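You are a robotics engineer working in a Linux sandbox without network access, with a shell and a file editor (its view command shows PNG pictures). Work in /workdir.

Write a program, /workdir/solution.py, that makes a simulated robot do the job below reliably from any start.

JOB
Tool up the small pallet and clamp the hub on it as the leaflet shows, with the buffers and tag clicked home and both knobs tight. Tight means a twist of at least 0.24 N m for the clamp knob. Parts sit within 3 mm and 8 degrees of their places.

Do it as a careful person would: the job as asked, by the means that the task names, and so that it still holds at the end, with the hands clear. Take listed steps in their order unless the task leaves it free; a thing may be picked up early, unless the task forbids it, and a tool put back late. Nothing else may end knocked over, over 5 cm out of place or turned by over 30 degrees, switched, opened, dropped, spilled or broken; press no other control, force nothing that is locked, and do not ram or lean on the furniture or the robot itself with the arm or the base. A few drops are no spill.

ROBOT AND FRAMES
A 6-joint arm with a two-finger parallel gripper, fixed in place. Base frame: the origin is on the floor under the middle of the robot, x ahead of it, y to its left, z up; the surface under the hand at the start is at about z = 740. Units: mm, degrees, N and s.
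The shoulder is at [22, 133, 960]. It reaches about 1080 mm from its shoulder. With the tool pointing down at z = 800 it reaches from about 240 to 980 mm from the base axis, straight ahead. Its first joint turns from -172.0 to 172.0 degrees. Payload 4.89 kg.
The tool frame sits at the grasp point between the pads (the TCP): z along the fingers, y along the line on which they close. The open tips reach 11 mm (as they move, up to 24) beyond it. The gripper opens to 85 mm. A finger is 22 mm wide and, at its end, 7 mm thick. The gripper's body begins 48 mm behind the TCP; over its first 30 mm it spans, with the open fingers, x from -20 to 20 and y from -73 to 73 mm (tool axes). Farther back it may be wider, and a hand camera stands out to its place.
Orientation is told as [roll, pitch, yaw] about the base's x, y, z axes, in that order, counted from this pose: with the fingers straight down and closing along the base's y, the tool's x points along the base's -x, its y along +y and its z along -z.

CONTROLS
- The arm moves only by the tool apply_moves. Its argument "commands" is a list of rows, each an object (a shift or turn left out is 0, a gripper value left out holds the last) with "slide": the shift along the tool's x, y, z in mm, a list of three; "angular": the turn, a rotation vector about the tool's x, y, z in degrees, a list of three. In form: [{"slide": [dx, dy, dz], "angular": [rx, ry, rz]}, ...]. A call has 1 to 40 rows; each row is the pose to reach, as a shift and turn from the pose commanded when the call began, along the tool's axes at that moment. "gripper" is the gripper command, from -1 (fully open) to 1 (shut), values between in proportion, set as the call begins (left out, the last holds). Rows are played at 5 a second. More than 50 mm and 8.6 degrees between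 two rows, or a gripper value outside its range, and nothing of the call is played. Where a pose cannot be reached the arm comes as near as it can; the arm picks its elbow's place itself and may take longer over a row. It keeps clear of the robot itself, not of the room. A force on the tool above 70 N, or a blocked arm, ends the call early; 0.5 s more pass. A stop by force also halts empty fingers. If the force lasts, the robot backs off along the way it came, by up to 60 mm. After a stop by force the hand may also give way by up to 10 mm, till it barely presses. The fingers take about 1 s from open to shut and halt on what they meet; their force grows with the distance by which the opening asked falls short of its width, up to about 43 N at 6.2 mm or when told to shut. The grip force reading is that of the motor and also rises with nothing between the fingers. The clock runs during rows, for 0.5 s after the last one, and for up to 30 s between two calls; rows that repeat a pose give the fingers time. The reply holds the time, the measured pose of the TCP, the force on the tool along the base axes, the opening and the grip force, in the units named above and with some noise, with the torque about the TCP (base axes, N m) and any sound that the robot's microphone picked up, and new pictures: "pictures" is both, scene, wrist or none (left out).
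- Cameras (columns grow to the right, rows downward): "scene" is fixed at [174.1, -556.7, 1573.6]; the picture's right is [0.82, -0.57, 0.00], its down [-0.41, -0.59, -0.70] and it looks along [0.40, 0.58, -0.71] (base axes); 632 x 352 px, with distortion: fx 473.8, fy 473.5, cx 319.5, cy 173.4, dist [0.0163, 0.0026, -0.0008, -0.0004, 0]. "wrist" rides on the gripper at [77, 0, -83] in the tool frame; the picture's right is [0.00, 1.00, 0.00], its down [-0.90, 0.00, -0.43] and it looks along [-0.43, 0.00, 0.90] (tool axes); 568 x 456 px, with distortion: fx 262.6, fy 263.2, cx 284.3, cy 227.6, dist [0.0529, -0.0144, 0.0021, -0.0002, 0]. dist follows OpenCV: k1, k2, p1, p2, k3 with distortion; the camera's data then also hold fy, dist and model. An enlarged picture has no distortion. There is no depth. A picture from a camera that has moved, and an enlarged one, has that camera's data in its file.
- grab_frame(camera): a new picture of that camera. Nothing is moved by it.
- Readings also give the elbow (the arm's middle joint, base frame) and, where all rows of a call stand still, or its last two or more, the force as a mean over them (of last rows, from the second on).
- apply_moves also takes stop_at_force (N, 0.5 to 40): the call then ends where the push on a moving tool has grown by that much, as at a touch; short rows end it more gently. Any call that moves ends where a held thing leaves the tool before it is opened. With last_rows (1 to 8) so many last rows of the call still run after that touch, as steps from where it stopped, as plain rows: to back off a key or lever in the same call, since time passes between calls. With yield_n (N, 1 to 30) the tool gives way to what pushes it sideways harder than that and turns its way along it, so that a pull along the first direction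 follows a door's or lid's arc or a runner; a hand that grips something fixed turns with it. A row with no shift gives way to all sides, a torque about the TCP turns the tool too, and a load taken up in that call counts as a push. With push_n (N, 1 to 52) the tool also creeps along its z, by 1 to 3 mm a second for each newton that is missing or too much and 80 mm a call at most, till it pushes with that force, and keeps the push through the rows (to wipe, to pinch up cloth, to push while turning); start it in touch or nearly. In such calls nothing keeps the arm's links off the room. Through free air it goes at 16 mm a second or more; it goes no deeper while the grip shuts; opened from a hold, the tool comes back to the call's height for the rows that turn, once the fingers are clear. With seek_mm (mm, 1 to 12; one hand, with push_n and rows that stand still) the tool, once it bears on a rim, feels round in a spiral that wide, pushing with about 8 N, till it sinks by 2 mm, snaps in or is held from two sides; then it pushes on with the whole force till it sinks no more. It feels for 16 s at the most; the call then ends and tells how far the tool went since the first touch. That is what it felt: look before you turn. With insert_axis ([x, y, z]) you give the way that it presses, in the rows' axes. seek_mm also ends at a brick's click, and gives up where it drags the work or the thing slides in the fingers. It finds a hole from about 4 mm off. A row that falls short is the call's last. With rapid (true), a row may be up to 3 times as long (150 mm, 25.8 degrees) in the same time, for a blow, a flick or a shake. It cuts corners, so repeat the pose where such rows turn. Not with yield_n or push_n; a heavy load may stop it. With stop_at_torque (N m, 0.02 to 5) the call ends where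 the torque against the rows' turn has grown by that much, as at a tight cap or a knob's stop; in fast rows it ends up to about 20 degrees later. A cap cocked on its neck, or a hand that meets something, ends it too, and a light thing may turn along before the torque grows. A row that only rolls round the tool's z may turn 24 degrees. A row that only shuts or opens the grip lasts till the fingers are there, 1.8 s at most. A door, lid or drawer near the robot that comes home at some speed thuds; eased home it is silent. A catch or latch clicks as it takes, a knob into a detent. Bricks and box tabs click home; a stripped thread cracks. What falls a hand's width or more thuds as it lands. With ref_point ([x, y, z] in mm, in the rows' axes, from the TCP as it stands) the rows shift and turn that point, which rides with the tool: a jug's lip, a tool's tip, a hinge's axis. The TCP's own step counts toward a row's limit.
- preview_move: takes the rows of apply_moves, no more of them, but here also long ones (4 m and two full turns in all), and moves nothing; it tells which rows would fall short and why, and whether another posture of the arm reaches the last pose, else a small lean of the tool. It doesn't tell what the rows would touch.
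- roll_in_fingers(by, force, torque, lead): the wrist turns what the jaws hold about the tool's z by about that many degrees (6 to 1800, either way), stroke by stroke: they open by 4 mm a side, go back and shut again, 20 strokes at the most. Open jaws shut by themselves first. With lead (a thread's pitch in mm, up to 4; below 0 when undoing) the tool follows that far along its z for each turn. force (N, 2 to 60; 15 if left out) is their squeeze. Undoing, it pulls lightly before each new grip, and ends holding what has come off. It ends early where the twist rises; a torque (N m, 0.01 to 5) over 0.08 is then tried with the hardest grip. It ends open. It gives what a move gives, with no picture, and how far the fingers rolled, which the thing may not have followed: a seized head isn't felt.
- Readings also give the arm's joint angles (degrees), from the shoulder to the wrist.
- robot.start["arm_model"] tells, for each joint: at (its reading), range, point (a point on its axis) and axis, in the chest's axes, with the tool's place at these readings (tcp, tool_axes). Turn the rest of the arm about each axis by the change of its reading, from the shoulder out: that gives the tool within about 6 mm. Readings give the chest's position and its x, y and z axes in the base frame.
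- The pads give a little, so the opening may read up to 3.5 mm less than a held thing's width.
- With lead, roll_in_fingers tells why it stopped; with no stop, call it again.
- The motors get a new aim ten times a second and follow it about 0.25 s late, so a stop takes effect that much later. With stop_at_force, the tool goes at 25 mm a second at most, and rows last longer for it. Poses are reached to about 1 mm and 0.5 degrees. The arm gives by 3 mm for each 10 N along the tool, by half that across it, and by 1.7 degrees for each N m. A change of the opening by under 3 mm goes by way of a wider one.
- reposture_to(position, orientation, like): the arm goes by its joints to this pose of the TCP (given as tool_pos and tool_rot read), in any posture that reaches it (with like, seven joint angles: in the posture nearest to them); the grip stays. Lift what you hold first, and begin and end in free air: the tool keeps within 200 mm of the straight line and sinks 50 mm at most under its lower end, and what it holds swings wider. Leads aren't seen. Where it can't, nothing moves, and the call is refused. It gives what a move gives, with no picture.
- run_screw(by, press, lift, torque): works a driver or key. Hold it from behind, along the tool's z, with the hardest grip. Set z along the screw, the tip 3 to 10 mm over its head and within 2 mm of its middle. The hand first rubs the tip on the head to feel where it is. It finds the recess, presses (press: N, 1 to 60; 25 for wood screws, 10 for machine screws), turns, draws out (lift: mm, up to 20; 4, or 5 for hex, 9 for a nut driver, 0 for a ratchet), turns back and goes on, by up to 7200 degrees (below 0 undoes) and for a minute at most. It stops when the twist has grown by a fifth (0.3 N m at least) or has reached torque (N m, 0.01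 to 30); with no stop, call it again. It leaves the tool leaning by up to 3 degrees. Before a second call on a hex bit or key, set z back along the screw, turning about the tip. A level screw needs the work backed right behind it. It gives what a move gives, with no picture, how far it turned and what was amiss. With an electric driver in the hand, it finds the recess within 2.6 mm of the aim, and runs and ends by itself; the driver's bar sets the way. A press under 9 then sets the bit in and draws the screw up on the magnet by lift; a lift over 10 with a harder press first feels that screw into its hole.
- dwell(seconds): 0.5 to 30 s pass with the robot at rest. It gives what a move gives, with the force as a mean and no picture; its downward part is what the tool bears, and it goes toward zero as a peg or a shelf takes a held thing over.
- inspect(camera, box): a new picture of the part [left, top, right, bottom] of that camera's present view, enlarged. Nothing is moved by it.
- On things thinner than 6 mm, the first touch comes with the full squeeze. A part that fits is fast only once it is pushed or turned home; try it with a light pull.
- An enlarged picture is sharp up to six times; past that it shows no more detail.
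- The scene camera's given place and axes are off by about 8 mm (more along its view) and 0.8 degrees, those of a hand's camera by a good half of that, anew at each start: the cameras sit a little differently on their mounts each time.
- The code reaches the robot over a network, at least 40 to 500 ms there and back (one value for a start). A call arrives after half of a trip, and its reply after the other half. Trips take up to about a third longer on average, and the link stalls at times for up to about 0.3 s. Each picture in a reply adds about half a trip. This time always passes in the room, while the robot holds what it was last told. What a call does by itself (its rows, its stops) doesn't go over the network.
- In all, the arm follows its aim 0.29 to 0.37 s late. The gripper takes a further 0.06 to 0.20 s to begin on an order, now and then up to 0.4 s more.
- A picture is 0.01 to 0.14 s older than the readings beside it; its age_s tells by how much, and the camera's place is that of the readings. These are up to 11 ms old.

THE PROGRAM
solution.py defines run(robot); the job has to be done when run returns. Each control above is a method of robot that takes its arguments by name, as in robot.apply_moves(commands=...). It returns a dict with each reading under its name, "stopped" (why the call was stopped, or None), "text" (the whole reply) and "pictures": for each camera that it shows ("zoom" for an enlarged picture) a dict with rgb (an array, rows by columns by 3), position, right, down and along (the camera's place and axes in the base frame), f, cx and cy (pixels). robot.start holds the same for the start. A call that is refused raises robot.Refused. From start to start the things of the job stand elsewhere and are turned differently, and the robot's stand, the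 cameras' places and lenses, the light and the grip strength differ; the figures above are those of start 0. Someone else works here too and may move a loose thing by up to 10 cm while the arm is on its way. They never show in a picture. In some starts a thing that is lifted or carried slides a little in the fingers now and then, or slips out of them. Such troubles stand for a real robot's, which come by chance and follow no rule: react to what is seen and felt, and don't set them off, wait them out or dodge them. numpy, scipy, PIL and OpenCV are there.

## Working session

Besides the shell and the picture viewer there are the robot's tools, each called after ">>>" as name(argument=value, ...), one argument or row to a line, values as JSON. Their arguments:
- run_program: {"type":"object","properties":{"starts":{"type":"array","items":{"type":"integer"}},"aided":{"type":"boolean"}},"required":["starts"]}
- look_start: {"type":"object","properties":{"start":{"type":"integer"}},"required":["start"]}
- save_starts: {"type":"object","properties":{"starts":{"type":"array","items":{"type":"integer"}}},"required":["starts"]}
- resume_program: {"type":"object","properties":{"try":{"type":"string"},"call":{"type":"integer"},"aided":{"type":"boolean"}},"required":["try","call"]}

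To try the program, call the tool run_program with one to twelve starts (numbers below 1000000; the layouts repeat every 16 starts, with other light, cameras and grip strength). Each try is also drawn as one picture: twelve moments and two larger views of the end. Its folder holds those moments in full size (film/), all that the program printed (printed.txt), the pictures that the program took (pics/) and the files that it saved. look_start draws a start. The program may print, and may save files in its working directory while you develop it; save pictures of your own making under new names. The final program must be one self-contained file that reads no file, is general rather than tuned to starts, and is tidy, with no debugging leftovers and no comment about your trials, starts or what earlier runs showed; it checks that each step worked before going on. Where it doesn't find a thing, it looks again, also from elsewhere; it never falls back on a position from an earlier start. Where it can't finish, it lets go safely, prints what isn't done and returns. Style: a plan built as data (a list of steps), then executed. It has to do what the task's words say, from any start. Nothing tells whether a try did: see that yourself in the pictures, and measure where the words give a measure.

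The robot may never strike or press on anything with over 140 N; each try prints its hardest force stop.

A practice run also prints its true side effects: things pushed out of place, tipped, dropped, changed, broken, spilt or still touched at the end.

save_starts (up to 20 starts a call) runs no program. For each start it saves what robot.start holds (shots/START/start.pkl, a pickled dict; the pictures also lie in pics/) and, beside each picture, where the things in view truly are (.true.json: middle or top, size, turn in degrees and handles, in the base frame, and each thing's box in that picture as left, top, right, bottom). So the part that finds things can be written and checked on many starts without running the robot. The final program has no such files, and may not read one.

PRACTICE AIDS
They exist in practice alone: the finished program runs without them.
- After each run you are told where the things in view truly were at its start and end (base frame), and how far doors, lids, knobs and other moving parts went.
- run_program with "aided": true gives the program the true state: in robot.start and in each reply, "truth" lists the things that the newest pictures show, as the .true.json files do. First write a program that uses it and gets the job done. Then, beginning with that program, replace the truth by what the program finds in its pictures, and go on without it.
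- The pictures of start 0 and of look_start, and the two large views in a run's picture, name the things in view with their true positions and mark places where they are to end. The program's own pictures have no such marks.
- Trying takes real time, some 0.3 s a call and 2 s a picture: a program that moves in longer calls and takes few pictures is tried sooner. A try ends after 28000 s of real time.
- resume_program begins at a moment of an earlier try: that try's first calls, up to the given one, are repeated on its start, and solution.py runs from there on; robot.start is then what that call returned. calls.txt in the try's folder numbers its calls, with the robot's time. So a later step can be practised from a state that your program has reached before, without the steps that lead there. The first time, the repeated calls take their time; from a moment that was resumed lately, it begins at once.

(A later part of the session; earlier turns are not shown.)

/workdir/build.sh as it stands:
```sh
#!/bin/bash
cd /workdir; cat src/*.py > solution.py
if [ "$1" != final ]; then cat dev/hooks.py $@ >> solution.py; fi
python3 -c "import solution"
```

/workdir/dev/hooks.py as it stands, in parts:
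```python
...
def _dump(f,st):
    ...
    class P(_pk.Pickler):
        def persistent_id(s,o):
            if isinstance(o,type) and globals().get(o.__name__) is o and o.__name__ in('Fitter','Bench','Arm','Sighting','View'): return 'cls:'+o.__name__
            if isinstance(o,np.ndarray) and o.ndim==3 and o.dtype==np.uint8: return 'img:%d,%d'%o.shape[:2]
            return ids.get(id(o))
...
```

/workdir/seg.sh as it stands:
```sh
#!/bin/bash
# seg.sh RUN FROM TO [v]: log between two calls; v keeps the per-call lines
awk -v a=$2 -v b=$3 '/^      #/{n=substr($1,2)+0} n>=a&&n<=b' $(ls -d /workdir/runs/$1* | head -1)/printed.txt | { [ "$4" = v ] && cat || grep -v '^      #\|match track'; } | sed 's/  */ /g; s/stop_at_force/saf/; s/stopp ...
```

```bash
cd /workdir && sed -n 1,300p src/50_fitter.py
```

```text
# ---------------------------------------------------------------- handling

TILTS = (-62, 28)  # how far the tool can tilt close to the table
SPARE = 12.0       # how much wider than a part the fingers open
PITCH = 1.25       # of the studs
SURE = 0.68        # the likeness at which a part is taken to be there
TIGHT = 0.29       # the twist in N m that a knob has to take, with a margin for the sensor's noise


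@dataclass(frozen=True)
class Step:
    action: str          # "set", "click", "screw" or "tighten"
    part: Part
    at: tuple            # on the pallet
    level: float         # of the part's foot over the pallet's top, when it is home
    travel: float        # from the first touch to home
    yaw: float = 0.0

    @property
    def place(self):
        return pose((*self.at, DECK + self.level), turn(z=self.yaw))


@dataclass(frozen=True)
class Grip:
    tool: np.ndarray
    width: float
    makeshift: bool = False  # good only for getting the part out into the open

    @property
    def opening(self):
        return min(self.width + (0.5 if self.makeshift else 1) * SPARE, 85)

    @property
    def tips(self):
        return carry(self.tool, finger_reach(self.width) * UP)

    @property
    def way_in(self):
        """Poses that the tool takes as it goes in, and as it lifts."""
        return [self.tool, self.tool @ pose((0, 0, -20)), self.tool @ pose((0, 0, -55)),
                shifted(self.tool, 15 * UP)]

    def repeats(self, other):
        return (length(self.tips - other.tips) < (5 if self.makeshift else 12)
                and abs(self.tool[:3, 1] @ other.tool[:3, 1]) > 0.93)


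def grip_width(part, in_tool):
    if part is STRAP:
        return np.ptp(carry(in_tool, part.shape.hull)[:, 1])
    return part.width


class Fitter:
    """Picks parts up and fits them to the pallet."""

    def __init__(self, bench):
        self.bench, self.arm = bench, bench.arm
        self.misses = 0      # how often the part has not gone in since it was gripped
        self.failed = []     # the grips that have failed in the present step
        self.last_held_at = None
        self.placed = False  # whether the present step's part may be in its place already
        self.fast = False    # whether it has been found to be clicked home, or tight

    # -- finding and picking

    def waist_grip(self, sighting, yaw, tilt):
        """The grip on the part's waist, with the fingertips clear of its floor."""
        part, frame = sighting.part, sighting.frame
        rotation = tool_rotation(yaw, tilt)
        width = grip_width(part, pose(rot=rotation.T) @ frame)
        waist = carry(frame, part.waist * UP)
        floor = carry(frame, part.shape.hull)[:, 2].min()
        tips = waist + (5 if is_upright(frame) and not tilt else 7) * rotation[:, 2]
        tips[2] = max(tips[2], floor + 1.8 + 11 * abs(rotation[2, 0]))
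        return Grip(pose(tips - finger_reach(width) * rotation[:, 2], rotation), width)

    def makeshift_grips(self, sighting, tilt):
        """Grips with only a corner or the tips of the fingers, or end to end, best first."""
        skin = carry(sighting.frame, sighting.part.shape.skin)
        heights = np.arange(skin[:, 2].min() + 2 + 0.2 * abs(tilt), skin[:, 2].max() - 3, 3)
        turns = np.arange(0, 360, (sighting.part.flats or 15) if is_level(sighting.frame) else 90)
        for aside, height, yaw in product((0, -4, 4, -8, 8), heights, facing(sighting.frame) + turns):
            tips = pose((*sighting.middle[:2], height), tool_rotation(yaw, tilt)) @ pose((aside, 0, 0))
            x, y, z = carry(inverse(tips), skin).T
            between, well_between = (y[np.maximum(np.abs(x) - 11, z) < -inset] for inset in (0, 2.5))
            if len(well_between) and 5 < np.ptp(between) < min(np.ptp(well_between) + 0.7, 78):
                middle, width = (between.min() + between.max()) / 2, np.ptp(between)
                yield Grip(tips @ pose((0, middle, -finger_reach(width))), width, makeshift=True)

    def placings(self, step, in_tool):
        """The tool poses, in the pallet's frame, that put a part so held into its place."""
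        return [step.place @ pose(rot=turn(z=yaw)) @ inverse(in_tool)
                for yaw in np.arange(0, 360, step.part.period or 10)]

    def merit(self, tool, balls, obstacles):
        """How good a pose is: clear of things, with the wrist near the middle of its range."""
        gap = self.bench.clearance(tool, balls, obstacles, 12.0)
        if gap < 0.5:
            return -np.inf
        return min(gap, 6) + 0.3 * gap - 0.008 * abs(self.arm.posture(tool)[0])

    def next_rest(self, part, in_tool):
        """The most upright way to set down a part so held: its lean, and the tool's tilt."""
        if abs(in_tool[1, 2]) > 0.5:
            return 90.0, 0.0
        in_hand = heading([-in_tool[2, 2], in_tool[0, 2]])
        for rest in sorted([0.0] + [lean(lie) for lie in part.shape.lies]):
            for tilt in (wrap(rest - in_hand), wrap(-rest - in_hand)):
                if TILTS[0] - 6 <= tilt <= TILTS[1] + 6:
                    return rest, tilt
        return 180.0, 0.0

    def choose_grip(self, step, sighting):
        """The best grip; if possible, one with which the part can go straight to its place."""
        part, frame, bench = sighting.part, sighting.frame, self.bench
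        obstacles = bench.obstacles(without=sighting)
        yaws = facing(frame) + np.arange(0, 360, (part.flats or 10) if is_level(frame) else 180)
        choices = []
        for tilts in ([0], range(TILTS[0], 46, 5)):
            for yaw, tilt in product(yaws, tilts):
                grip = self.waist_grip(sighting, yaw, tilt)
                in_tool, balls = inverse(grip.tool) @ frame, hand_balls(grip.opening)
                if any(map(grip.repeats, self.failed)) or np.isinf(self.merit(grip.tool, balls, obstacles)):
                    continue
                merit = min(self.merit(tool, balls, obstacles) for tool in grip.way_in)
                direct = is_upright(frame) and not tilt and grip.width < part.width + 5
                if direct and part.period > 45:
                    onward = max(self.merit(bench.pallet @ placing, balls, obstacles)
                                 for placing in self.placings(step, in_tool))
                    direct = np.isfinite(onward)
                    merit += 0.3 * (onward - 9) if direct else 0
                rest, down = self.next_rest(part, in_tool)
                merit -= 3 * (not direct) + 0.2 * rest + 0.02 * (grip.width - part.width)
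                merit -= sum(2.5 * max(angle / limit for limit in TILTS) ** 2 for angle in (tilt, down))
                if np.isfinite(merit):
                    choices.append((merit, grip))
            if choices and best(choices)[0] > 3:
                break
        return best(choices)[1] if choices else self.choose_makeshift(sighting, obstacles)

    def choose_makeshift(self, sighting, obstacles):
        """The clearest grip on a part that is hemmed in, even if it may graze something."""
        for tilt in (0, -20, 20, -40, 40):
            choices = [(min(self.bench.clearance(tool, hand_balls(grip.opening), obstacles, 3.0)
                            for tool in grip.way_in), grip)
                       for grip in self.makeshift_grips(sighting, tilt)
                       if not any(map(grip.repeats, self.failed))]
            if choices and best(choices)[0] > -2:
                return best(choices)[1]
        self.failed.clear()
        raise Setback(f"the {sighting.part.name} cannot be reached")

    def locate(self, step):
        """Looks at a loose part from above; searches ever wider if it is not there."""
        bench, part = self.bench, step.part
        sighting = max((seen for seen in bench.loose if seen.part is part), default=None,
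                       key=lambda seen: seen.score + 0.3 * (bench.off_pallet(seen.middle) < 20))
        if sighting is None:
            bench.survey(fallen=part)
            self.placed = bench.lacks(part)
            raise Setback(f"no {part.name} was in sight")
        try:
            rotations = [self.choose_grip(step, sighting).tool[:3, :3]]
        except Setback:
            rotations = []
        offsets = [(60, 0, 110), (35, 0, 130), (0, 0, 140), (0, 0, 200)]
        self.arm.grip(85)
        if bench.visit(bench.viewpoints(sighting.middle, offsets, rotations)):
            above = bench.look(sighting.middle, 35 + part.shape.size).behind(bench.fixtures()[1:])
            frame = match_turned([above], part, sighting.frame, (-8, -4, 0, 4, 8), 9, 0.75)[1]
            if likeness([above], part, frame)[0] > 0.5:
                sighting.frame = frame
                return sighting, above
        self.dismiss(sighting)

    def dismiss(self, sighting):
        """Gives up a sighting that a close look does not bear out, and looks round for the part."""
        self.bench.loose.remove(sighting)
        self.bench.dismissed.append(sighting)
        self.bench.search_round(sighting.middle, sighting.part)
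        raise Setback(f"the {sighting.part.name} was not where it had been seen")

    def pick(self, step):
        """Takes a loose part in the hand, and lifts it a little."""
        bench, arm, part = self.bench, self.arm, step.part
        sighting, above = self.locate(step)
        self.hover(self.choose_grip(step, sighting))
        close = bench.look(sighting.middle, part.shape.size + 8).behind(bench.fixtures()[1:])
        score, sighting.frame = recognise([above, close], part, sighting.middle, part.rests,
                                          bench.floors(sighting.middle))
        if score < SURE or bench.is_fitted(sighting):
            self.dismiss(sighting)
        self.close_on(sighting, self.choose_grip(step, sighting))
        bench.loose.remove(sighting)
        if arm.follow([shifted(arm.aim, 15 * UP)], pace=5, stop_at_force=15) and self.still_holding():
            self.let_go(arm.opening + SPARE)
            self.placed = True
            raise Setback(f"the {part.name} does not come off")

    def hover(self, grip):
        """Opens the fingers for the grip and stands off from it, unless that is so already."""
        off = inverse(self.arm.aim) @ grip.tool @ pose((0, 0, -50))
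        if abs(self.arm.opening - grip.opening) > 1.5:
            self.arm.grip(grip.opening)
        if length(off[:3, 3]) > 5 or length(rotvec(off)) > 6:
            self.bench.travel(self.arm.aim @ off)

    def close_on(self, sighting, grip):
        """Goes in along the fingers, shuts them on the part, and notes how it lies in them."""
        arm, part, frame = self.arm, sighting.part, sighting.frame
        self.hover(grip)
        self.failed.append(grip)
        if arm.follow([grip.tool @ pose((0, 0, -40)), grip.tool], pace=5, stop_at_force=8):
            self.let_go(grip.opening)
            raise Setback(f"the fingers met something on the way to the {part.name}")
        arm.grip(0)
        if arm.opening < 4 or abs(arm.opening - grip.width) > 3.5 and not grip.makeshift:
            self.let_go(grip.opening)
            raise Setback(f"the fingers did not close on the {part.name}")
        self.failed.pop()
        self.last_held_at, self.misses = arm.tool[:3, 3], 2 * grip.makeshift
        held = self.bench.held = Sighting(part, inverse(arm.tool) @ frame, sighting.score)
        if not grip.makeshift:
            flats = part.flats if is_level(frame) else 180
            askew = wrap(facing(frame) - heading(arm.tool[:3, 1]) + 90, flats) if flats else 0
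            held.frame[:3, :3] = arm.tool[:3, :3].T @ turn(z=-askew) @ frame[:3, :3]
            held.frame[1, 3] -= carry(held.frame, part.waist * UP)[1]
            held.frame = self.look_in_hand(0)

    def look_in_hand(self, slide):
        """The held part's pose in the tool frame, if it has slid down by that much at the most."""
        held, model = self.bench.held, alone(self.bench.held.part)
        view = self.bench.look(carry(self.arm.tool, held.middle), held.part.shape.size + 6)
        frame = view.tool @ held.frame
        drop = max(np.arange(-slide / 4, slide + 0.1, 0.5), key=lambda drop: match(
            [view], model, shifted(frame, -drop * UP), 0, 0.5, 200)[0] - 0.012 * abs(drop))
        frame = match([view], model, shifted(frame, -drop * UP), 1.5, 0.5, 200)[1]
        axes = pose(carry(frame, held.part.waist * UP), view.tool[:3, :3])
        slack = (1.5, 0.3, 0.8, 0.2, 3, 0.5) if slide else (1.5, 0.3, 0.3, 0.2, 0.7, 0.5)
        return inverse(view.tool) @ fit([view], model, frame, slack, axes=axes)[1]

    def check_hold(self):
        """Makes sure that the part is still in the hand, and follows it if it has slid."""
        held = self.bench.held
        if not self.still_holding():
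            raise Setback(f"the {held.part.name} slipped out of the fingers")
        self.last_held_at = self.arm.tool[:3, 3]
        seen = self.look_in_hand(12)
        view_line = unit(held.middle - self.bench.camera_in_tool[:3, 3])
        slide = carry(seen, held.part.shape.hull) - carry(held.frame, held.part.shape.hull)
        if length(np.cross(slide, view_line)).mean() > 0.4:
            held.frame = seen

    def still_holding(self):
        return self.arm.opening > 3

    def let_go(self, width):
        """Opens the fingers and draws them back along themselves."""
        self.arm.grip(width)
        self.bench.held = None
        self.arm.follow([self.arm.aim @ pose((0, 0, -45))], pace=8)

    # -- setting down

    def set_down(self):
        """Puts the held part on a free spot of the table, as upright as the hold allows."""
        bench, arm, held = self.bench, self.arm, self.bench.held
        obstacles = bench.obstacles()
        spots = grid(bench.on_table(bench.centre), 500, 20.0).reshape(-1, 3)
        spots = spots[bench.is_bare(spots) & (np.abs(arm.radius(spots) - 620) < 190)]
        room = np.minimum(obstacles.query(spots + 10 * UP, distance_upper_bound=90)[0], 90)
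        spots = spots[np.argsort(0.03 * length(spots - arm.tool[:3, 3]) - room)[:60:2]]
        balls = hand_balls(min(arm.opening + SPARE, 85))
        rest, tilt = self.next_rest(held.part, held.frame)
        spins = (-140, -110, -70, -40, 40, 70, 110, 140) if rest else range(0, 360, 20)

        def standing(spot, spin):
            rotation = tool_rotation(arm.bearing(spot) + spin, tilt)
            hull = carry(held.frame, held.part.shape.hull) @ rotation.T
            return pose(spot - [*(rotation @ held.middle)[:2], hull[:, 2].min()], rotation)

        merit, spot, spin = best(
            (min(self.merit(shifted(standing(spot, spin), rise * UP), balls, obstacles)
                 for rise in (0, 40)) - 0.1 * rank, spot, spin)
            for rank, spot in enumerate(spots) for spin in spins)
        if np.isinf(merit):
            raise Setback(f"there is no room to set the {held.part.name} down")
        bench.travel(shifted(standing(spot, spin), 25 * UP))
        self.check_hold()
        tool = standing(spot, spin)
        arm.follow([shifted(tool, 20 * UP), shifted(tool, 4 * UP)], pace=5, stop_at_force=4)
        self.touch_down(12, pace=0.5)

    def touch_down(self, depth, pace):
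        """Lowers the held part until it bears, and lets it go."""
        arm, held = self.arm, self.bench.held
        arm.follow([shifted(arm.aim, -depth * UP)], pace=pace, stop_at_force=2.5)
        self.bench.loose.append(Sighting(held.part, arm.tool @ held.frame, 3.0))
```

```bash
cd /workdir && sed -n 301,520p src/50_fitter.py; cat src/90_plan.py
```

```text
        self.let_go(arm.opening + SPARE)

    # -- fitting

    def fit_to_insert(self, step):
        """Whether the part is so held that it can go into its place without a new grip."""
        bench, held = self.bench, self.bench.held
        balls, obstacles = hand_balls(self.arm.opening + 8), bench.obstacles()
        return (self.misses < 2 and lean(held.frame) > (177 if step.action == "screw" else 168)
                and abs(self.arm.opening - held.part.width) < 3.5
                and any(np.isfinite(self.merit(bench.pallet @ placing, balls, obstacles))
                        for placing in self.placings(step, held.frame)))

    def bring_over(self, step):
        """Holds the part over its place; gives the part's pose for when it is home."""
        bench, arm = self.bench, self.arm
        balls, obstacles = hand_balls(arm.opening + 8), bench.obstacles()
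        placing = max(self.placings(step, bench.held.frame),
                      key=lambda tool: self.merit(bench.pallet @ tool, balls, obstacles)
                      - 0.01 * length((tool @ bench.camera_in_tool)[:2, 3]))
        seated = placing @ bench.held.frame
        target = (bench.pallet @ seated)[:3, 3] + step.travel * UP
        rotation = (bench.pallet @ placing)[:3, :3]
        if not bench.visit(bench.viewpoints(target, [(70, 0, 125), (60, 0, 160)], [rotation])):
            raise Setback("the pallet cannot be reached")
        above = bench.look(target, 110)
        bench.track_pallet([above])
        bench.travel(shifted(bench.pallet @ placing, (step.travel + 30) * UP))
        close = bench.look(target, 60 + step.part.shape.size)
        bench.track_pallet([above, close])
        self.check_hold()
        return bench.pallet @ seated

    def lower(self, home, force, pace=1.2):
        """Goes down toward home until it bears with this force; gives the height that is left."""
        self.arm.follow([shifted(home, -(2 + 0.3 * force) * UP)], pace=pace, stop_at_force=force)
        return self.arm.tool[2, 3] - home[2, 3]

    def insert(self, step):
        """Brings the held part down to just over its place, and seats it."""
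        arm = self.arm
        seated = self.bring_over(step)
        home = seated @ inverse(self.bench.held.frame)
        self.placed = True
        self.misses += 1
        if arm.follow([shifted(home, (step.travel + rise) * UP) for rise in (23, 5)],
                      pace=5, stop_at_force=6):
            arm.follow([shifted(arm.aim, 25 * UP)], pace=5)
            raise Setback(f"the {step.part.name} did not get down to its place")
        self.seat(step, seated)

    def seat(self, step, seated):
        """Lowers the held part home, feeling its way past any rim that it meets."""
        arm = self.arm
        home = pose(seated[:3, 3] - arm.tool[:3, :3] @ self.bench.held.frame[:3, 3], arm.aim[:3, :3])
        arm.sounds.clear()
        lowest, failures = np.inf, 0
        while failures < 4:
            left = self.lower(home, 5)
            if step.action == "click" and not arm.sounds and left < step.travel - 3:
                left = self.lower(home, 18)
            if not self.still_holding() or left > step.travel + 5:
                break
            if left < (step.travel - 1.2 if step.action == "screw" else 2.5):
                self.fast = step.action == "click" and ("snap" in arm.sounds or self.resists_pull())
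                if self.fast or step.action != "click":
                    return self.finish(step)
            lowest, failures = (left, 0) if left < lowest - 2 else (lowest, failures + 1)
            self.rub(1.2 + 0.4 * failures)
            home[:2, 3] = arm.tool[:2, 3]
        arm.follow([shifted(arm.aim, (step.travel + 25) * UP)], pace=5, stop_at_force=15)
        raise Setback(f"the {step.part.name} did not go into its place")

    def rub(self, radius):
        """Sinks by 2 mm in a spiral that widens to this radius, rocking a little as it goes."""
        aim, path = self.arm.aim, []
        for share in np.linspace(0, 1, 40):
            aside = radius * (0.25 + 0.75 * share) * compass(1, 1200 * share)[0]
            rock = pose(rot=turn(z=0.7 * radius * np.sin(4 * np.pi * share)))
            path.append(shifted(aim @ rock, aside - 2 * share * UP))
        self.arm.follow(path + [shifted(aim, -2 * UP)], pace=0.6 * radius, stop_at_force=12)

    def resists_pull(self):
        stopped = self.arm.follow([shifted(self.arm.aim, 5 * UP)], pace=0.8, stop_at_force=3)
        return bool(stopped) and self.still_holding()

    def finish(self, step):
        """Runs a knob down until it is snug; lets go."""
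        self.bench.held = None
        for _ in range(5 if step.action == "screw" else 0):
            if self.roll(1800, torque=TIGHT):
                break
        self.let_go(step.part.width + 8)

    def roll(self, angle, **limits):
        stopped = self.arm.call("roll_in_fingers", by=angle, force=25,
                                lead=float(np.copysign(PITCH, angle)), **limits)
        self.arm.forget_aim()
        return stopped

    def grip_in_place(self, step, seen, rolls=(0,)):
        """Takes hold of the part where it is seen on the pallet, with room for these rolls."""
        part, bench = step.part, self.bench
        sighting = Sighting(part, bench.pallet @ seen, 1.0)
        balls, obstacles = hand_balls(part.width + SPARE), bench.obstacles()
        self.close_on(sighting, max(
            (self.waist_grip(sighting, facing(sighting.frame) + yaw, 0)
             for yaw in range(0, 360, 180 if part is STRAP else 30)),
            key=lambda grip: min(self.merit(grip.tool @ pose(rot=turn(z=roll)), balls, obstacles)
                                 for roll in rolls)))

    def reseat(self, step, seen):
        """Takes a part that is in its place, but not home, the rest of the way."""
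        self.grip_in_place(step, seen)
        if step.part is KNOB:
            self.roll(-360)
            self.arm.grip(0)
        self.seat(step, self.bench.pallet @ step.place)

    def tighten(self, step, seen):
        """Turns a seated knob on until it is well tight or the fingers slip; tells if it is tight."""
        arm = self.arm
        self.grip_in_place(step, seen, range(0, 91, 15))
        twists, taken, shut = [0.0] * 3, 0.0, arm.opening
        while len(twists) < 60 and taken < (TIGHT if arm.opening > shut + 0.9 else 1.4 * TIGHT):
            arm.call("apply_moves", commands=[{"angular": [0, 0, 1.5]}])
            twists.append(arm.reply["moment"][2])
            taken = max(taken, np.mean(twists[-3:]))
        arm.forget_aim()
        self.let_go(KNOB.width + SPARE)
        return taken >= TIGHT

    def examine(self, step):
        """The pose on the pallet in which the part is seen at or over its place, or None."""
        bench, part = self.bench, step.part
        middle = carry(bench.pallet @ step.place, part.shape.middle)
        if not bench.visit(bench.viewpoints(middle, [(-20, 0, 105), (-30, 0, 150)],
                                            [self.arm.aim[:3, :3]])):
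            raise Setback("the pallet cannot be reached")
        self.arm.grip(85)
        view = bench.look(middle, 80 + part.shape.size / 2)
        bench.track_pallet([view.behind([(part.shape, bench.pallet @ step.place)])])
        view = view.behind(bench.fixtures())
        yaws = np.arange(0, 30, 3) if part is KNOB else [0]
        heights = []
        for rise in range(int(step.travel) + 2):
            raised = shifted(step.place, rise * UP)
            score, frame = match_turned([view], part, bench.pallet @ raised, yaws, 0.5, 0.5)
            heights.append((score - 0.015 * rise, raised, frame))
        _, raised, frame = best(heights)
        if likeness([view], part, frame, (0.7, 0.7, 0.5, 0, 0, 1))[0] < SURE:
            return None
        return pose(raised[:3, 3], bench.pallet[:3, :3].T @ frame[:3, :3])

    # -- the steps

    def search_for_dropped(self, part):
        """Looks for a part along the way since it was last known to be in the hand."""
        start, end = self.last_held_at, self.arm.tool[:3, 3]
        count = 1 + int(length(end - start) / 200)
        for point in np.linspace(start, end, 2 * count + 1)[-2::-2]:
            self.bench.search_round(point, part)
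            if not self.bench.lacks(part, SURE):
                break

    def begin(self, step):
        """Sets out on a step; one that tightens finds its part in place already."""
        bench = self.bench
        self.placed, self.fast, self.failed = step.action == "tighten", False, []
        if self.placed:
            bench.assembly = [(shape, place) for shape, place in bench.assembly
                              if length((place - step.place)[:3, 3]) > 1]

    def attempt(self, step):
        """Takes the step on from wherever it stands; tells whether it is done."""
        bench = self.bench
        if bench.held and not self.still_holding():
            bench.held = None
            if not self.placed:
                self.search_for_dropped(step.part)
        if bench.held or not self.placed:
            self.placed = False
            if not bench.held:
                self.pick(step)
            if not self.fit_to_insert(step):
                self.set_down()
                return False
            self.insert(step)
        seen = self.examine(step)
        if seen is None:
            self.placed = step.action == "tighten"
            self.search_for_dropped(step.part)
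            raise Setback(f"the {step.part.name} does not sit in its place")
        if (seen - step.place)[2, 3] > 2.5 or step.action == "click" and not self.fast:
            self.reseat(step, seen)
            return False
        if step.action == "tighten" and not self.fast:
            self.fast = self.tighten(step, seen)
            return False
        bench.assembly.append((step.part.shape, pose(step.place[:3, 3], seen[:3, :3])))
        if step.part in bench.wanted:
            bench.wanted.remove(step.part)
        return True

    def withdraw(self):
        """Puts down what is still in the hand, and lifts the hand clear of everything."""
        bench, arm = self.bench, self.arm
        if bench.held and self.still_holding():
            try:
                self.set_down()
            except Setback:
                self.touch_down(arm.tool[2, 3] - bench.table, pace=3)
        bench.held = None
        bench.travel(bench.waypoint(arm.aim, bench.table + 260, 560))
        return True


# ---------------------------------------------------------------- the plan

PLAN = (
    [Step("click", BUFFER, hole, -9, 9) for hole in CORNER_HOLES]
    + [Step("click", TAG, TAG_HOLE, -8, 8),
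       Step("set", INDEX_PIN, INDEX_HOLE, -9, 9),
       Step("set", CENTRE_PIN, CENTRE_HOLE, -9, 9)]
    + [Step("set", REST_PAD, hole, -9, 9) for hole in PAD_HOLES]
    + [Step("set", HEEL_POST, hole, -9, 9) for hole in POST_HOLES]
    + [Step("set", HUB, CENTRE_HOLE, 16, 21)]
    + [Step("set", STRAP, (71 * side, 0), 28, 21, yaw=90 - 90 * side) for side in (-1, 1)]
    + [Step("screw", KNOB, stud, 40, 9) for stud in STUDS]
    + [Step("tighten", KNOB, stud, 40, 9) for stud in STUDS])


def persist(action, tries):
    """Repeats the action until it tells of success; tells whether it did."""
    for _ in range(tries):
        try:
            if action():
                return True
        except Setback as setback:
            print(f"Setback: {setback}.")
    return False


def run(robot):
    bench = Bench(robot, [step.part for step in PLAN if step.action != "tighten"])
    fitter = Fitter(bench)
    to_do = list(PLAN)
    if persist(lambda: bench.survey() or bench.loose, 3):
        for step in PLAN:
            fitter.begin(step)
            if not persist(lambda: fitter.attempt(step), 24):
                break
            to_do.remove(step)
    persist(fitter.withdraw, 3)
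    for step in to_do:
        print(f"Not done: {step.action} the {step.part.name} at {step.at} on the pallet.")
    if not to_do:
        print("The pallet is tooled up, and the hub is clamped.")
```

```bash
cd /workdir && ./build.sh && grep -c INJECT solution.py; cat brief.sh; ls runs | tail -8
```

```text
0
#!/bin/bash
# brief.sh N: setbacks etc. of the last N runs
cd /workdir; for r in $(ls runs | tail -${1:-1}); do echo "### $r"; awk '/^==/{h=$0} /Setback|CRASH|Error|DONE|tooled up|reseat|set_down|calls [0-9]/{if(h!=""){print h; h=""}; print}' runs/$r/printed.txt | sed 's/  */ /g; s/ t[0-9.]* cpu[0-9]*//' | cut -c1-170; done
019_start15
019_start4
019_start6
020_start0
020_start1
020_start10
020_start2
020_start8
```

>>> run_program(
  starts=[16,17,18,24,26],
)

```text
start 16: the program ran to its end; ended at 1270 s after 478 calls; force stops 0; side effects: none; picture: runs/021_start16/film.png
truly, at the start (base frame, mm): small pallet middle [660.0, 50.0, 773.0], turned -90.0 degrees; rest pad middle [542.0, 338.0, 752.0], turned -16.0 degrees; rest pad middle [726.0, 433.0, 752.0], turned -16.0 degrees; rest pad middle [651.0, 212.0, 752.0], turned 65.0 degrees; centre pin middle [462.0, 347.0, 763.0], turned 121.0 degrees; index pin middle [620.0, 480.0, 758.0], turned 41.0 degrees; heel post middle [740.0, -329.0, 762.0], turned 27.0 degrees; strap clamp middle [477.0, 156.0, 746.0], turned -38.0 degrees; heel post middle [705.0, -133.0, 762.0], turned 60.0 degrees; strap clamp middle [635.0, -116.0, 746.0], turned 7.0 degrees; flanged hub middle [781.0, 346.0, 756.0], turned -86.0 degrees; corner buffer middle [542.0, -95.0, 753.0], turned 65.0 degrees; corner buffer middle [815.0, -317.0, 753.0], turned -98.0 degrees; corner buffer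 middle [507.0, -180.0, 753.0], turned -40.0 degrees; corner buffer middle [814.0, -248.0, 753.0], turned -20.0 degrees; data tag middle [464.0, -74.0, 750.0], turned -127.0 degrees
truly, at the end (base frame, mm): small pallet middle [658.0, 50.0, 773.0], turned -90.0 degrees; rest pad middle [640.0, 18.0, 758.0], turned -116.0 degrees; centre pin middle [658.0, 50.0, 769.0], turned 82.0 degrees; index pin middle [623.0, 50.0, 764.0], turned 2.0 degrees; heel post middle [659.0, -46.0, 768.0], turned 8.0 degrees; strap clamp middle [657.0, 120.0, 789.0], turned 91.0 degrees; heel post middle [657.0, 145.0, 768.0], turned 161.0 degrees; strap clamp middle [659.0, -21.0, 789.0], turned -88.0 degrees; flanged hub middle [658.0, 50.0, 787.0], turned -90.0 degrees; corner buffer middle [725.0, 156.0, 760.0], turned 156.0 degrees; corner buffer middle [591.0, -57.0, 760.0], turned -167.0 degrees; corner buffer middle [727.0, -56.0, 760.0], turned -10.0 degrees; corner buffer middle [589.0, 155.0, 760.0], turned 111.0 degrees; data tag middle [592.0, 105.0, 759.0], turned -86.0 degrees; clamp knob middle [658.0, 114.0, 808.0], turned -131.0 degrees; clamp knob middle [659.0, -14.0, 808.0], turned 117.0 degrees
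                                                                                                                                                                                                                                                                                                                                                                                                                                                                                                                                                                                                                                                                                                                                                                                                                                                                                                                                                                                                                                                                                                                                                                                                                                                                                                                                                                                                                                                                                                                                                                                                                                                                                                                                                                                                                                                                                                                                                                                                                                                                                                                                                                                                                                                                                                                                                                                                                                                                                                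                                                                calls 478 pics 157 cpu 99 real 1138

start 17: the program ran to its end; ended at 1223 s after 514 calls; force stops 0; side effects: none; picture: runs/021_start17/film.png
truly, at the start (base frame, mm): small pallet middle [665.0, 150.0, 773.0], turned -87.0 degrees; rest pad middle [526.0, 219.0, 752.0], turned 92.0 degrees; rest pad middle [550.0, 527.0, 752.0], turned 24.0 degrees; rest pad middle [637.0, 307.0, 752.0], turned -121.0 degrees; centre pin middle [826.0, 537.0, 763.0], turned -83.0 degrees; index pin middle [663.0, 570.0, 758.0], turned 149.0 degrees; heel post middle [532.0, 89.0, 762.0], turned -58.0 degrees; strap clamp middle [422.0, 428.0, 746.0], turned -16.0 degrees; heel post middle [792.0, -242.0, 762.0], turned 93.0 degrees; strap clamp middle [465.0, -137.0, 746.0], turned -151.0 degrees; flanged hub middle [766.0, 399.0, 756.0], turned -87.0 degrees; corner buffer middle [633.0, -323.0, 753.0], turned -101.0 degrees; corner buffer middle [505.0, 31.0, 753.0], turned 19.0 degrees; corner buffer middle [565.0, -221.0, 753.0], turned 87.0 degrees; corner buffer middle [812.0, -126.0, 753.0], turned -118.0 degrees; data tag middle [746.0, -31.0, 750.0], turned -22.0 degrees
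truly, at the end (base frame, mm): small pallet middle [664.0, 150.0, 773.0], turned -87.0 degrees; rest pad middle [647.0, 118.0, 758.0], turned -44.0 degrees; centre pin middle [664.0, 150.0, 769.0], turned -111.0 degrees; index pin middle [629.0, 148.0, 764.0], turned 123.0 degrees; heel post middle [660.0, 246.0, 768.0], turned 34.0 degrees; strap clamp middle [661.0, 221.0, 789.0], turned 93.0 degrees; heel post middle [668.0, 54.0, 768.0], turned 47.0 degrees; strap clamp middle [667.0, 80.0, 789.0], turned -88.0 degrees; flanged hub middle [664.0, 150.0, 787.0], turned -87.0 degrees; corner buffer middle [736.0, 47.0, 760.0], turned -88.0 degrees; corner buffer middle [727.0, 259.0, 760.0], turned 52.0 degrees; corner buffer middle [591.0, 253.0, 760.0], turned -141.0 degrees; corner buffer middle [601.0, 41.0, 760.0], turned 174.0 degrees; data tag middle [595.0, 203.0, 759.0], turned 1.0 degrees; clamp knob middle [661.0, 214.0, 808.0], turned 46.0 degrees; clamp knob middle [667.0, 86.0, 808.0], turned 4.0 degrees
                                                                                                                                                                                                                                                                                                                                                                                                                                                                                                                                                                                                                                                                                                                                                                                                                                                                                                                                                                                                                                                                                                                                                                                                                                                                                                                                                                                                               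                                                                                                                                                                                                                                                                                                                                                                                                                                                                                                                                                                                                                                                                                                                                                                                                                                                                                                                                                                                                                                                                                                                                                calls 514 pics 169 cpu 114 real 1136

start 18: the program ran to its end; ended at 1150 s after 481 calls; force stops 0; side effects: none; picture: runs/021_start18/film.png
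truly, at the start (base frame, mm): small pallet middle [478.0, 186.0, 773.0], turned 171.0 degrees; rest pad middle [559.0, 358.0, 752.0], turned 102.0 degrees; rest pad middle [480.0, 327.0, 752.0], turned 134.0 degrees; rest pad middle [784.0, 300.0, 752.0], turned 11.0 degrees; centre pin middle [543.0, 614.0, 763.0], turned -44.0 degrees; heel post middle [766.0, 206.0, 762.0], turned -16.0 degrees; strap clamp middle [503.0, 531.0, 746.0], turned -51.0 degrees; heel post middle [481.0, 16.0, 762.0], turned 174.0 degrees; strap clamp middle [683.0, 246.0, 746.0], turned 14.0 degrees; flanged hub middle [781.0, 536.0, 756.0], turned -91.0 degrees; corner buffer middle [763.0, 158.0, 753.0], turned 84.0 degrees; corner buffer middle [571.0, -52.0, 753.0], turned -81.0 degrees; corner buffer middle [600.0, -196.0, 753.0], turned 50.0 degrees; corner buffer middle [768.0, 60.0, 753.0], turned -3.0 degrees; data tag middle [704.0, 73.0, 750.0], turned -92.0 degrees; clamp knob middle [710.0, 317.0, 753.0], turned -7.0 degrees
truly, at the end (base frame, mm): small pallet middle [478.0, 185.0, 773.0], turned 171.0 degrees; rest pad middle [473.0, 150.0, 758.0], turned 32.0 degrees; centre pin middle [478.0, 185.0, 769.0], turned -33.0 degrees; index pin middle [483.0, 220.0, 764.0], turned -130.0 degrees; heel post middle [383.0, 200.0, 768.0], turned 133.0 degrees; strap clamp middle [548.0, 174.0, 789.0], turned -8.0 degrees; heel post middle [573.0, 170.0, 768.0], turned -165.0 degrees; strap clamp middle [408.0, 196.0, 789.0], turned 171.0 degrees; flanged hub middle [478.0, 184.0, 787.0], turned -99.0 degrees; corner buffer middle [572.0, 102.0, 760.0], turned 25.0 degrees; corner buffer middle [384.0, 269.0, 760.0], turned 30.0 degrees; corner buffer middle [363.0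, 135.0, 760.0], turned -29.0 degrees; corner buffer middle [593.0, 236.0, 760.0], turned 18.0 degrees; data tag middle [544.0, 242.0, 759.0], turned -41.0 degrees; clamp knob middle [541.0, 175.0, 808.0], turned -83.0 degrees; clamp knob middle [415.0, 195.0, 808.0], turned -106.0 degrees
                                                                                                                                                                                                                                                                                                                                                                                                                                                                                                                                                                                                                                                                                                                                                                                                                                                                                                                                                                                                                                                                                                                                                                                                                                                                                                                                                                                                                                                                                                                                                                                                                                                                                                                                                                                                                                                                                                                                                                                                                                                                                                                                                                                             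                                                                                                                                                                                                                                                                                                                                                                   calls 481 pics 157 cpu 98 real 1073

start 24: the program ran to its end; ended at 172 s after 87 calls; force stops 0; side effects: none; picture: runs/021_start24/film.png
truly, at the start (base frame, mm): small pallet middle [661.0, 147.0, 773.0], turned 91.0 degrees; rest pad middle [571.0, 457.0, 752.0], turned 110.0 degrees; rest pad middle [802.0, 274.0, 752.0], turned -154.0 degrees; rest pad middle [741.0, 358.0, 752.0], turned 48.0 degrees; centre pin middle [749.0, 548.0, 763.0], turned -104.0 degrees; index pin middle [543.0, 298.0, 758.0], turned 87.0 degrees; heel post middle [842.0, -95.0, 762.0], turned -43.0 degrees; strap clamp middle [484.0, 242.0, 746.0], turned -6.0 degrees; heel post middle [490.0, -40.0, 762.0], turned 138.0 degrees; strap clamp middle [608.0, -19.0, 746.0], turned 1.0 degrees; flanged hub middle [789.0, 433.0, 756.0], turned -90.0 degrees; corner buffer middle [658.0, -275.0, 753.0], turned 111.0 degrees; corner buffer middle [529.0, 58.0, 753.0], turned -178.0 degrees; corner buffer middle [503.0, -85.0, 753.0], turned -4.0 degrees; corner buffer middle [728.0, -316.0, 753.0], turned 43.0 degrees; data tag middle [785.0, 38.0, 750.0], turned 43.0 degrees
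truly, at the end (base frame, mm): small pallet middle [661.0, 147.0, 773.0], turned 91.0 degrees; rest pad middle [571.0, 457.0, 752.0], turned 110.0 degrees; rest pad middle [802.0, 274.0, 752.0], turned -154.0 degrees; rest pad middle [741.0, 358.0, 752.0], turned 48.0 degrees; centre pin middle [749.0, 548.0, 763.0], turned -104.0 degrees; index pin middle [543.0, 298.0, 758.0], turned 87.0 degrees; heel post middle [842.0, -95.0, 762.0], turned -43.0 degrees; strap clamp middle [484.0, 242.0, 746.0], turned -6.0 degrees; heel post middle [490.0, -40.0, 762.0], turned 138.0 degrees; strap clamp middle [608.0, -19.0, 746.0], turned 1.0 degrees; flanged hub middle [789.0, 433.0, 756.0], turned -90.0 degrees; corner buffer middle [658.0, -275.0, 753.0], turned 111.0 degrees; corner buffer middle [508.0, 11.0, 753.0], turned 130.0 degrees; corner buffer middle [731.0, 42.0, 760.0], turned 17.0 degrees; corner buffer middle [728.0, -316.0, 753.0], turned 43.0 degrees; data tag middle [785.0, 38.0, 750.0], turned 43.0 degrees
                                                                                                                                                                                                                                                                                                                                                                                                                                                                                                                                                                                                                                                                                                                                                                                                                                                                                                                                                                                                                                                                                                                                                                                                                                                                                                                                                                                                               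                                                                                                                                                                                                                                                                                                                                                                                                                                                                                                                                                                                                                                                                                                                                                                                                                                                                                                                                                                                                                                                                                                                                                    calls 87 pics 41 cpu 59 real 227

start 26: the program ran to its end; ended at 1449 s after 602 calls; force stops 0; side effects: none; picture: runs/021_start26/film.png
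truly, at the start (base frame, mm): small pallet middle [660.0, 200.0, 773.0], turned -90.0 degrees; rest pad middle [780.0, 354.0, 752.0], turned -83.0 degrees; rest pad middle [498.0, 659.0, 752.0], turned 106.0 degrees; rest pad middle [573.0, 449.0, 752.0], turned 144.0 degrees; centre pin middle [594.0, 364.0, 763.0], turned -15.0 degrees; index pin middle [573.0, 562.0, 758.0], turned 110.0 degrees; heel post middle [658.0, -211.0, 762.0], turned -60.0 degrees; strap clamp middle [486.0, 301.0, 746.0], turned -104.0 degrees; heel post middle [742.0, -210.0, 762.0], turned -156.0 degrees; strap clamp middle [637.0, 26.0, 746.0], turned -9.0 degrees; flanged hub middle [786.0, 506.0, 756.0], turned -86.0 degrees; corner buffer middle [788.0, -186.0, 753.0], turned -93.0 degrees; corner buffer middle [758.0, 20.0, 753.0], turned 108.0 degrees; corner buffer middle [562.0, -78.0, 753.0], turned -147.0 degrees; corner buffer middle [521.0, 107.0, 753.0], turned -117.0 degrees; data tag middle [468.0, 30.0, 750.0], turned -133.0 degrees
truly, at the end (base frame, mm): small pallet middle [660.0, 201.0, 773.0], turned -90.0 degrees; rest pad middle [641.0, 170.0, 758.0], turned 22.0 degrees; centre pin middle [660.0, 201.0, 769.0], turned -25.0 degrees; index pin middle [625.0, 201.0, 764.0], turned 100.0 degrees; heel post middle [660.0, 105.0, 768.0], turned -110.0 degrees; strap clamp middle [660.0, 130.0, 789.0], turned -89.0 degrees; heel post middle [660.0, 297.0, 768.0], turned -45.0 degrees; strap clamp middle [660.0, 273.0, 789.0], turned 91.0 degrees; flanged hub middle [660.0, 202.0, 787.0], turned -90.0 degrees; corner buffer middle [591.0, 95.0, 760.0], turned -163.0 degrees; corner buffer middle [728.0, 307.0, 760.0], turned 179.0 degrees; corner buffer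 middle [727.0, 95.0, 760.0], turned -164.0 degrees; corner buffer middle [592.0, 307.0, 760.0], turned -29.0 degrees; data tag middle [594.0, 257.0, 759.0], turned -114.0 degrees; clamp knob middle [659.0, 137.0, 808.0], turned 117.0 degrees; clamp knob middle [660.0, 265.0, 808.0], turned 9.0 degrees
                                                                                                                                                                                                                                                                                                                                                                                                                                                                                                                                                                                                                                                                                                                                                                                                                                                                                                                                                                                                                                                                                                                                                                                                                                                                                                                                                                                                                                                                                                                                                                                                                                                                                                                                                                                                                                                                                                                                                                                                                                                                                                                                                                                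                                                                                                                                                                                                                                                                                                                                                                               calls 602 pics 209 cpu 177 real 1382
```

```bash
cd /workdir; ./brief.sh 5 | uniq -c | head -120; sed 's/  */ /g' runs/021_start24/printed.txt | tail -90 | cut -c1-200 | head -50
```

```text
      1 ### 021_start16
      1 == clamp knob (64, 0) call 474
      1 The pallet is tooled up, and the hub is clamped.
      1  calls 478 pics 157 cpu 99 real 1138
      1 ### 021_start17
      1 == rest pad (-31.18, -18) call 231
      1 Setback: the rest pad was not where it had been seen.
      1 == rest pad (31.18, -18) call 269
      1  set_down [-12.02 0.75 27.13] ax[52.7 -0. ] yaw90.1
      1 == clamp knob (64, 0) call 510
      1 The pallet is tooled up, and the hub is clamped.
      1  calls 514 pics 169 cpu 114 real 1136
      1 ### 021_start18
      1 == clamp knob (64, 0) call 477
      1 The pallet is tooled up, and the hub is clamped.
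      1  calls 481 pics 157 cpu 98 real 1073
      1 ### 021_start24
      1 == corner buffer (106, -68) call 77
      1 Setback: the fingers did not close on the corner buffer.
      1 CRASH Traceback (most recent call last):
      1 _pickle.PicklingError: Can't pickle <class '<run_path>.Grip'>: import of module '<run_path>' failed
      1  calls 87 pics 41 cpu 59 real 227
      1 ### 021_start26
      1 == corner buffer (-106, 68) call 119
      1 Setback: no corner buffer was in sight.
      1 == rest pad (-31.18, -18) call 269
      1  set_down [ 0.21 0.74 36.82] ax[-0.1 0.3] yaw-129.8
      1 Setback: a move ended early (stopped in row 1: the held thing left the tool; the commanded pose is now the measured one).
      1 == rest pad (31.18, -18) call 312
      1  set_down [-13.37 0.67 27.72] ax[52.5 0.1] yaw90.2
      1 == rest pad (31.18, -18) call 328
      1 Setback: a move ended early (stopped in row 11: the held thing left the tool; the commanded pose is now the measured one).
      1 == rest pad (31.18, -18) call 339
      1  set_down [-13.68 0.67 28.39] ax[52.7 0.1] yaw90.0
      1 == clamp knob (64, 0) call 598
      1 The pallet is tooled up, and the hub is clamped.
      1  calls 602 pics 209 cpu 177 real 1382
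 stock strap clamp 1.18 [607. -20. 748.]; clamp knob 1.16 [532. 505. 754.]; strap clamp 1.16 [483. 242. 747.]; clamp knob 1.13 [760. -41. 755.]; flanged hub 1.12 [788. 432. 758.]; rest pad 1.09 [801. 
== corner buffer (-106, -68) call 52 t78.1 cpu55
 grasp [-30. -0.] r 450 
 #53 t109.1 apply 1 {'gripper': -1.0} [660.8, 150.7, 923.3] [0.0, -0.1, 163.8] F [0.4, 0.0, 0.2] Mz 0.01 o 85.2 
 #54 t114.2 apply 22 {} [592.4, -57.4, 881.9] [-0.2, -0.1, 19.8] F [-0.4, -0.4, -0.6] Mz -0.01 o 85.2 
 #55 t116.8 apply 9 {} [553.5, -115.5, 864.7] [-0.2, 0.1, -30.1] F [0.0, -0.2, 0.9] Mz 0.01 o 85.2 
 #56 pic33
 match locate likeness 1.03 [502.5 -85.3 742.6] lean0.0 yaw0.0
 grasp [-30. -0.] r 450 
 #57 t118.8 apply 1 {'gripper': 0.2} [553.4, -115.5, 864.7] [-0.2, 0.1, -30.0] F [0.6, -0.8, -0.8] Mz 0.01 o 34.0 
 #58 t120.9 apply 7 {} [503.1, -85.6, 829.4] [-0.2, 0.1, -30.0] F [-0.5, 0.2, -0.2] Mz 0.0 o 34.0 
 #59 pic34
 match pick likeness 1.05 [502.6 -85.4 741.6] lean0.0 yaw-0.0
 grasp [-30. -0.] r 451 
 #60 t125.1 apply 12 {'stop_at_force': 8} [503.0, -84.7, 778.6] [-0.2, 0.1, -30.0] F [-0.2, -0.1, -0.3] Mz 0.01 o 34.0 
 #61 t126.4 apply 1 {'gripper': 1.0} [503.0, -84.8, 778.9] [-0.2, 0.1, -30.0] F [0.0, 0.1, 0.4] Mz -0.01 o 22.2 
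 #62 pic35
 inhand 0 [ 0.9 -0.56 37.36] ax[-0.1 -0.2] yaw150.0 exp [ 0.02 0.06 37.27] ax[ 0.1 -0.2] yaw150.0
 #63 t128.1 apply 4 {'stop_at_force': 15} [502.6, -85.2, 793.8] [-0.2, 0.2, -30.0] F [-0.3, -1.0, -0.3] Mz 0.01 o 22.2 
 #64 t131.7 apply 14 {} [799.4, 30.4, 881.2] [0.0, -0.1, -8.7] F [-0.2, 0.0, -0.4] Mz 0.02 o 22.2 
 #65 pic36
 match track_pallet 0.89 [0. 0. 0.]
 match track_pallet 0.89 [0. 0. 0.]
 pallet [660.4 146. 741.2] lean0.0 yaw91.2
 #66 t134.0 apply 7 {} [731.3, 42.9, 825.2] [0.0, -0.1, -8.7] F [1.1, -0.9, 0.2] Mz 0.04 o 22.2 
 #67 pic37
 match track_pallet 0.86 [0. 0. 0.]
 match track_pallet 0.89 [0. 0. 0.]
 match track_pallet 0.86 [0. 0. 0.]
 pallet [660.4 146.1 741.1] lean0.0 yaw91.3
 #68 pic38
 inhand 0 [ 0.75 -0.58 37.51] ax[-0.1 -0.1] yaw150.0 exp [ 0.9 -0.56 37.36] ax[-0.1 -0.2] yaw150.0
 #69 t136.5 apply 7 {'stop_at_force': 6} [731.5, 41.8, 799.8] [0.0, -0.1, -8.7] F [0.4, 0.5, 0.2] Mz 0.01 o 22.2 
 #70 t139.0 apply 15 {'stop_at_force': 5} [731.7, 41.7, 793.4] [0.0, 0.0, -8.7] F [-0.4, 0.4, 0.3] Mz 0.02 o 22.2 stopped in row 10: the force on the tool changed by as much as was asked; the commande
 lower left 7.95 xy [ 0.06 -0.37] []
 #71 t144.5 apply 24 {'stop_at_force': 12} [731.7, 42.6, 791.3] [-0.1, 0.1, -8.7] F [-1.3, 0.2, -0.3] Mz -0.02 o 22.2 
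 #72 t146.8 apply 8 {'stop_at_force': 5} [731.1, 42.7, 785.1] [-0.1, -0.1, -8.7] F [-1.8, 1.6, -0.9] Mz -0.02 o 22.2 stopped in row 8: the force on the tool changed by as much as was asked; the comman
 lower left -0.35 xy [-0.6 0.1] ['snap']
 #73 t148.6 apply 1 {'gripper': 0.29} [732.3, 42.1, 786.0] [-0.5, -0.1, -8.7] F [0.1, -0.3, 0.5] Mz 0.01 o 29.6 
 #74 t150.9 apply 8 {} [732.0, 42.0, 830.4] [-0.5, -0.1, -8.7] F [-0.3, 0.0, 1.4] Mz -0.01 o 29.6 
 #75 t152.7 apply 5 {} [711.2, 44.3, 866.1] [-0.5, -0.1, -8.7] F [0.4, 1.0, 0.7] Mz 0.01 o 29.6 
 #76 t154.4 apply 1 {'gripper': -1.0} [711.3, 44.1, 866.1] [-0.5, -0.1, -8.7] F [0.1, 0.5, -0.8] Mz 0.04 o 85.2 
 #77 pic39
 match track_pallet 0.86 [0. 0. 0.]
 match track_pallet 0.87 [0. 0. 0.]
 pallet [660.4 146.3 741.3] lean0.0 yaw91.3
 match examine likeness 0.89 [730.2 41.8 748.5] lean0.0 yaw91.3
 examine [0. 0. 0.] 0.66
== corner buffer (106, -68) call 77 t154.4 cpu57
 grasp [-10. -0.] r 472 
```

```bash
cd /workdir && sed -i "s/('Fitter','Bench','Arm','Sighting','View')/('Fitter','Bench','Arm','Sighting','View','Grip')/" dev/hooks.py && sed 's/  */ /g' runs/021_start24/printed.txt | tail -42 | cut -c1-200 | head -22; ./seg.sh 021_start26 119 160 | grep -v pic | grep -E "stock|Setback|==" | cut -c1-900; grep stock runs/021_start26/printed.txt | head -2 | cut -c1-1000
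```

```text
== corner buffer (106, -68) call 77 t154.4 cpu57
 grasp [-10. -0.] r 472 
 #78 t155.7 apply 1 {'gripper': -1.0} [711.3, 44.2, 866.1] [-0.5, -0.1, -8.7] F [-0.5, 0.0, 0.3] Mz -0.04 o 85.2 
 #79 t158.0 apply 8 {} [585.8, 47.7, 864.5] [-0.3, -0.5, -10.0] F [-0.6, 0.1, 0.6] Mz -0.03 o 85.2 
 #80 pic40
 match locate likeness 1.01 [528.5 57.3 742.6] lean0.0 yaw0.0
 grasp [-10. -0.] r 472 
 #81 t160.0 apply 1 {'gripper': 0.2} [585.9, 47.7, 864.4] [-0.3, -0.4, -10.0] F [-0.7, -0.5, 0.4] Mz -0.02 o 33.8 
 #82 t162.1 apply 7 {} [527.7, 56.6, 828.0] [-0.3, 0.1, -10.0] F [-1.5, -0.2, 0.2] Mz 0.0 o 33.8 
 #83 pic41
 match pick likeness 1.01 [528.7 57.4 741.9] lean0.0 yaw-0.0
 grasp [-10. -0.] r 472 
 #84 t166.2 apply 11 {'stop_at_force': 8} [528.2, 57.7, 778.4] [-0.3, 0.1, -10.0] F [0.3, 1.1, 0.3] Mz -0.02 o 33.8 
 #85 t167.7 apply 1 {'gripper': 1.0} [528.1, 57.7, 778.4] [-0.3, 0.1, -10.0] F [-0.4, -0.7, 0.9] Mz -0.01 o 0.0 
 #86 t169.2 apply 1 {'gripper': 0.2} [528.2, 57.7, 778.4] [-0.3, 0.1, -10.0] F [-0.3, 0.1, 0.7] Mz 0.03 o 34.1 
 #87 t171.5 apply 8 {} [528.4, 57.7, 824.8] [-0.3, 0.1, -10.0] F [-0.2, -0.3, 0.6] Mz -0.02 o 34.1 
Setback: the fingers did not close on the corner buffer.
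CRASH Traceback (most recent call last):
 File "solution.py", line 1836, in run
 try: _run(_R(robot))
 ~~~~^^^^^^^^^^^
 File "solution.py", line 1749, in run
== corner buffer (-106, 68) call 119 t230.0 cpu61
 stock strap clamp 1.16 [638. 27. 746.]; strap clamp 1.16 [487. 302. 747.]; clamp knob 1.14 [486. 227. 754.]; clamp knob 1.13 [676. 371. 754.]; flanged hub 1.07 [786. 507. 757.]; rest pad 1.
Setback: no corner buffer was in sight.
== corner buffer (-106, 68) call 159 t276.2 cpu116
  stock strap clamp 1.13 [487. 302. 746.]; strap clamp 1.13 [638.  27. 746.]; clamp knob 1.11 [486. 227. 753.]; clamp knob 1.09 [676. 371. 754.]; flanged hub 1.08 [786. 507. 757.]; rest pad 1.02 [781. 355. 753.]; rest pad 1.01 [499. 660. 753.]; rest pad 0.98 [573. 450. 753.]; data tag 0.97 [469.  31. 751.]; corner buffer 0.95 [522. 107. 754.]; corner buffer 0.94 [ 788. -185.  754.]; corner buffer 0.94 [563. -77. 754.]; heel post 0.93 [ 658. -210.  762.]; centre pin 0.93 [595. 364. 763.]; heel post 0.87 [ 742. -209.  762.]; index pin 0.84 [573. 563. 759.]
  stock strap clamp 1.16 [638.  27. 746.]; strap clamp 1.16 [487. 302. 747.]; clamp knob 1.14 [486. 227. 754.]; clamp knob 1.13 [676. 371. 754.]; flanged hub 1.07 [786. 507. 757.]; rest pad 1.02 [780. 355. 754.]; rest pad 1.00 [498. 661. 753.]; rest pad 0.98 [573. 450. 753.]; index pin 0.98 [573. 563. 759.]; corner buffer 0.96 [758.  20. 754.]; centre pin 0.94 [594. 364. 763.]; data tag 0.93 [469.  31. 751.]; heel post 0.92 [ 742. -209.  763.]; heel post 0.89 [ 658. -210.  763.]
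```

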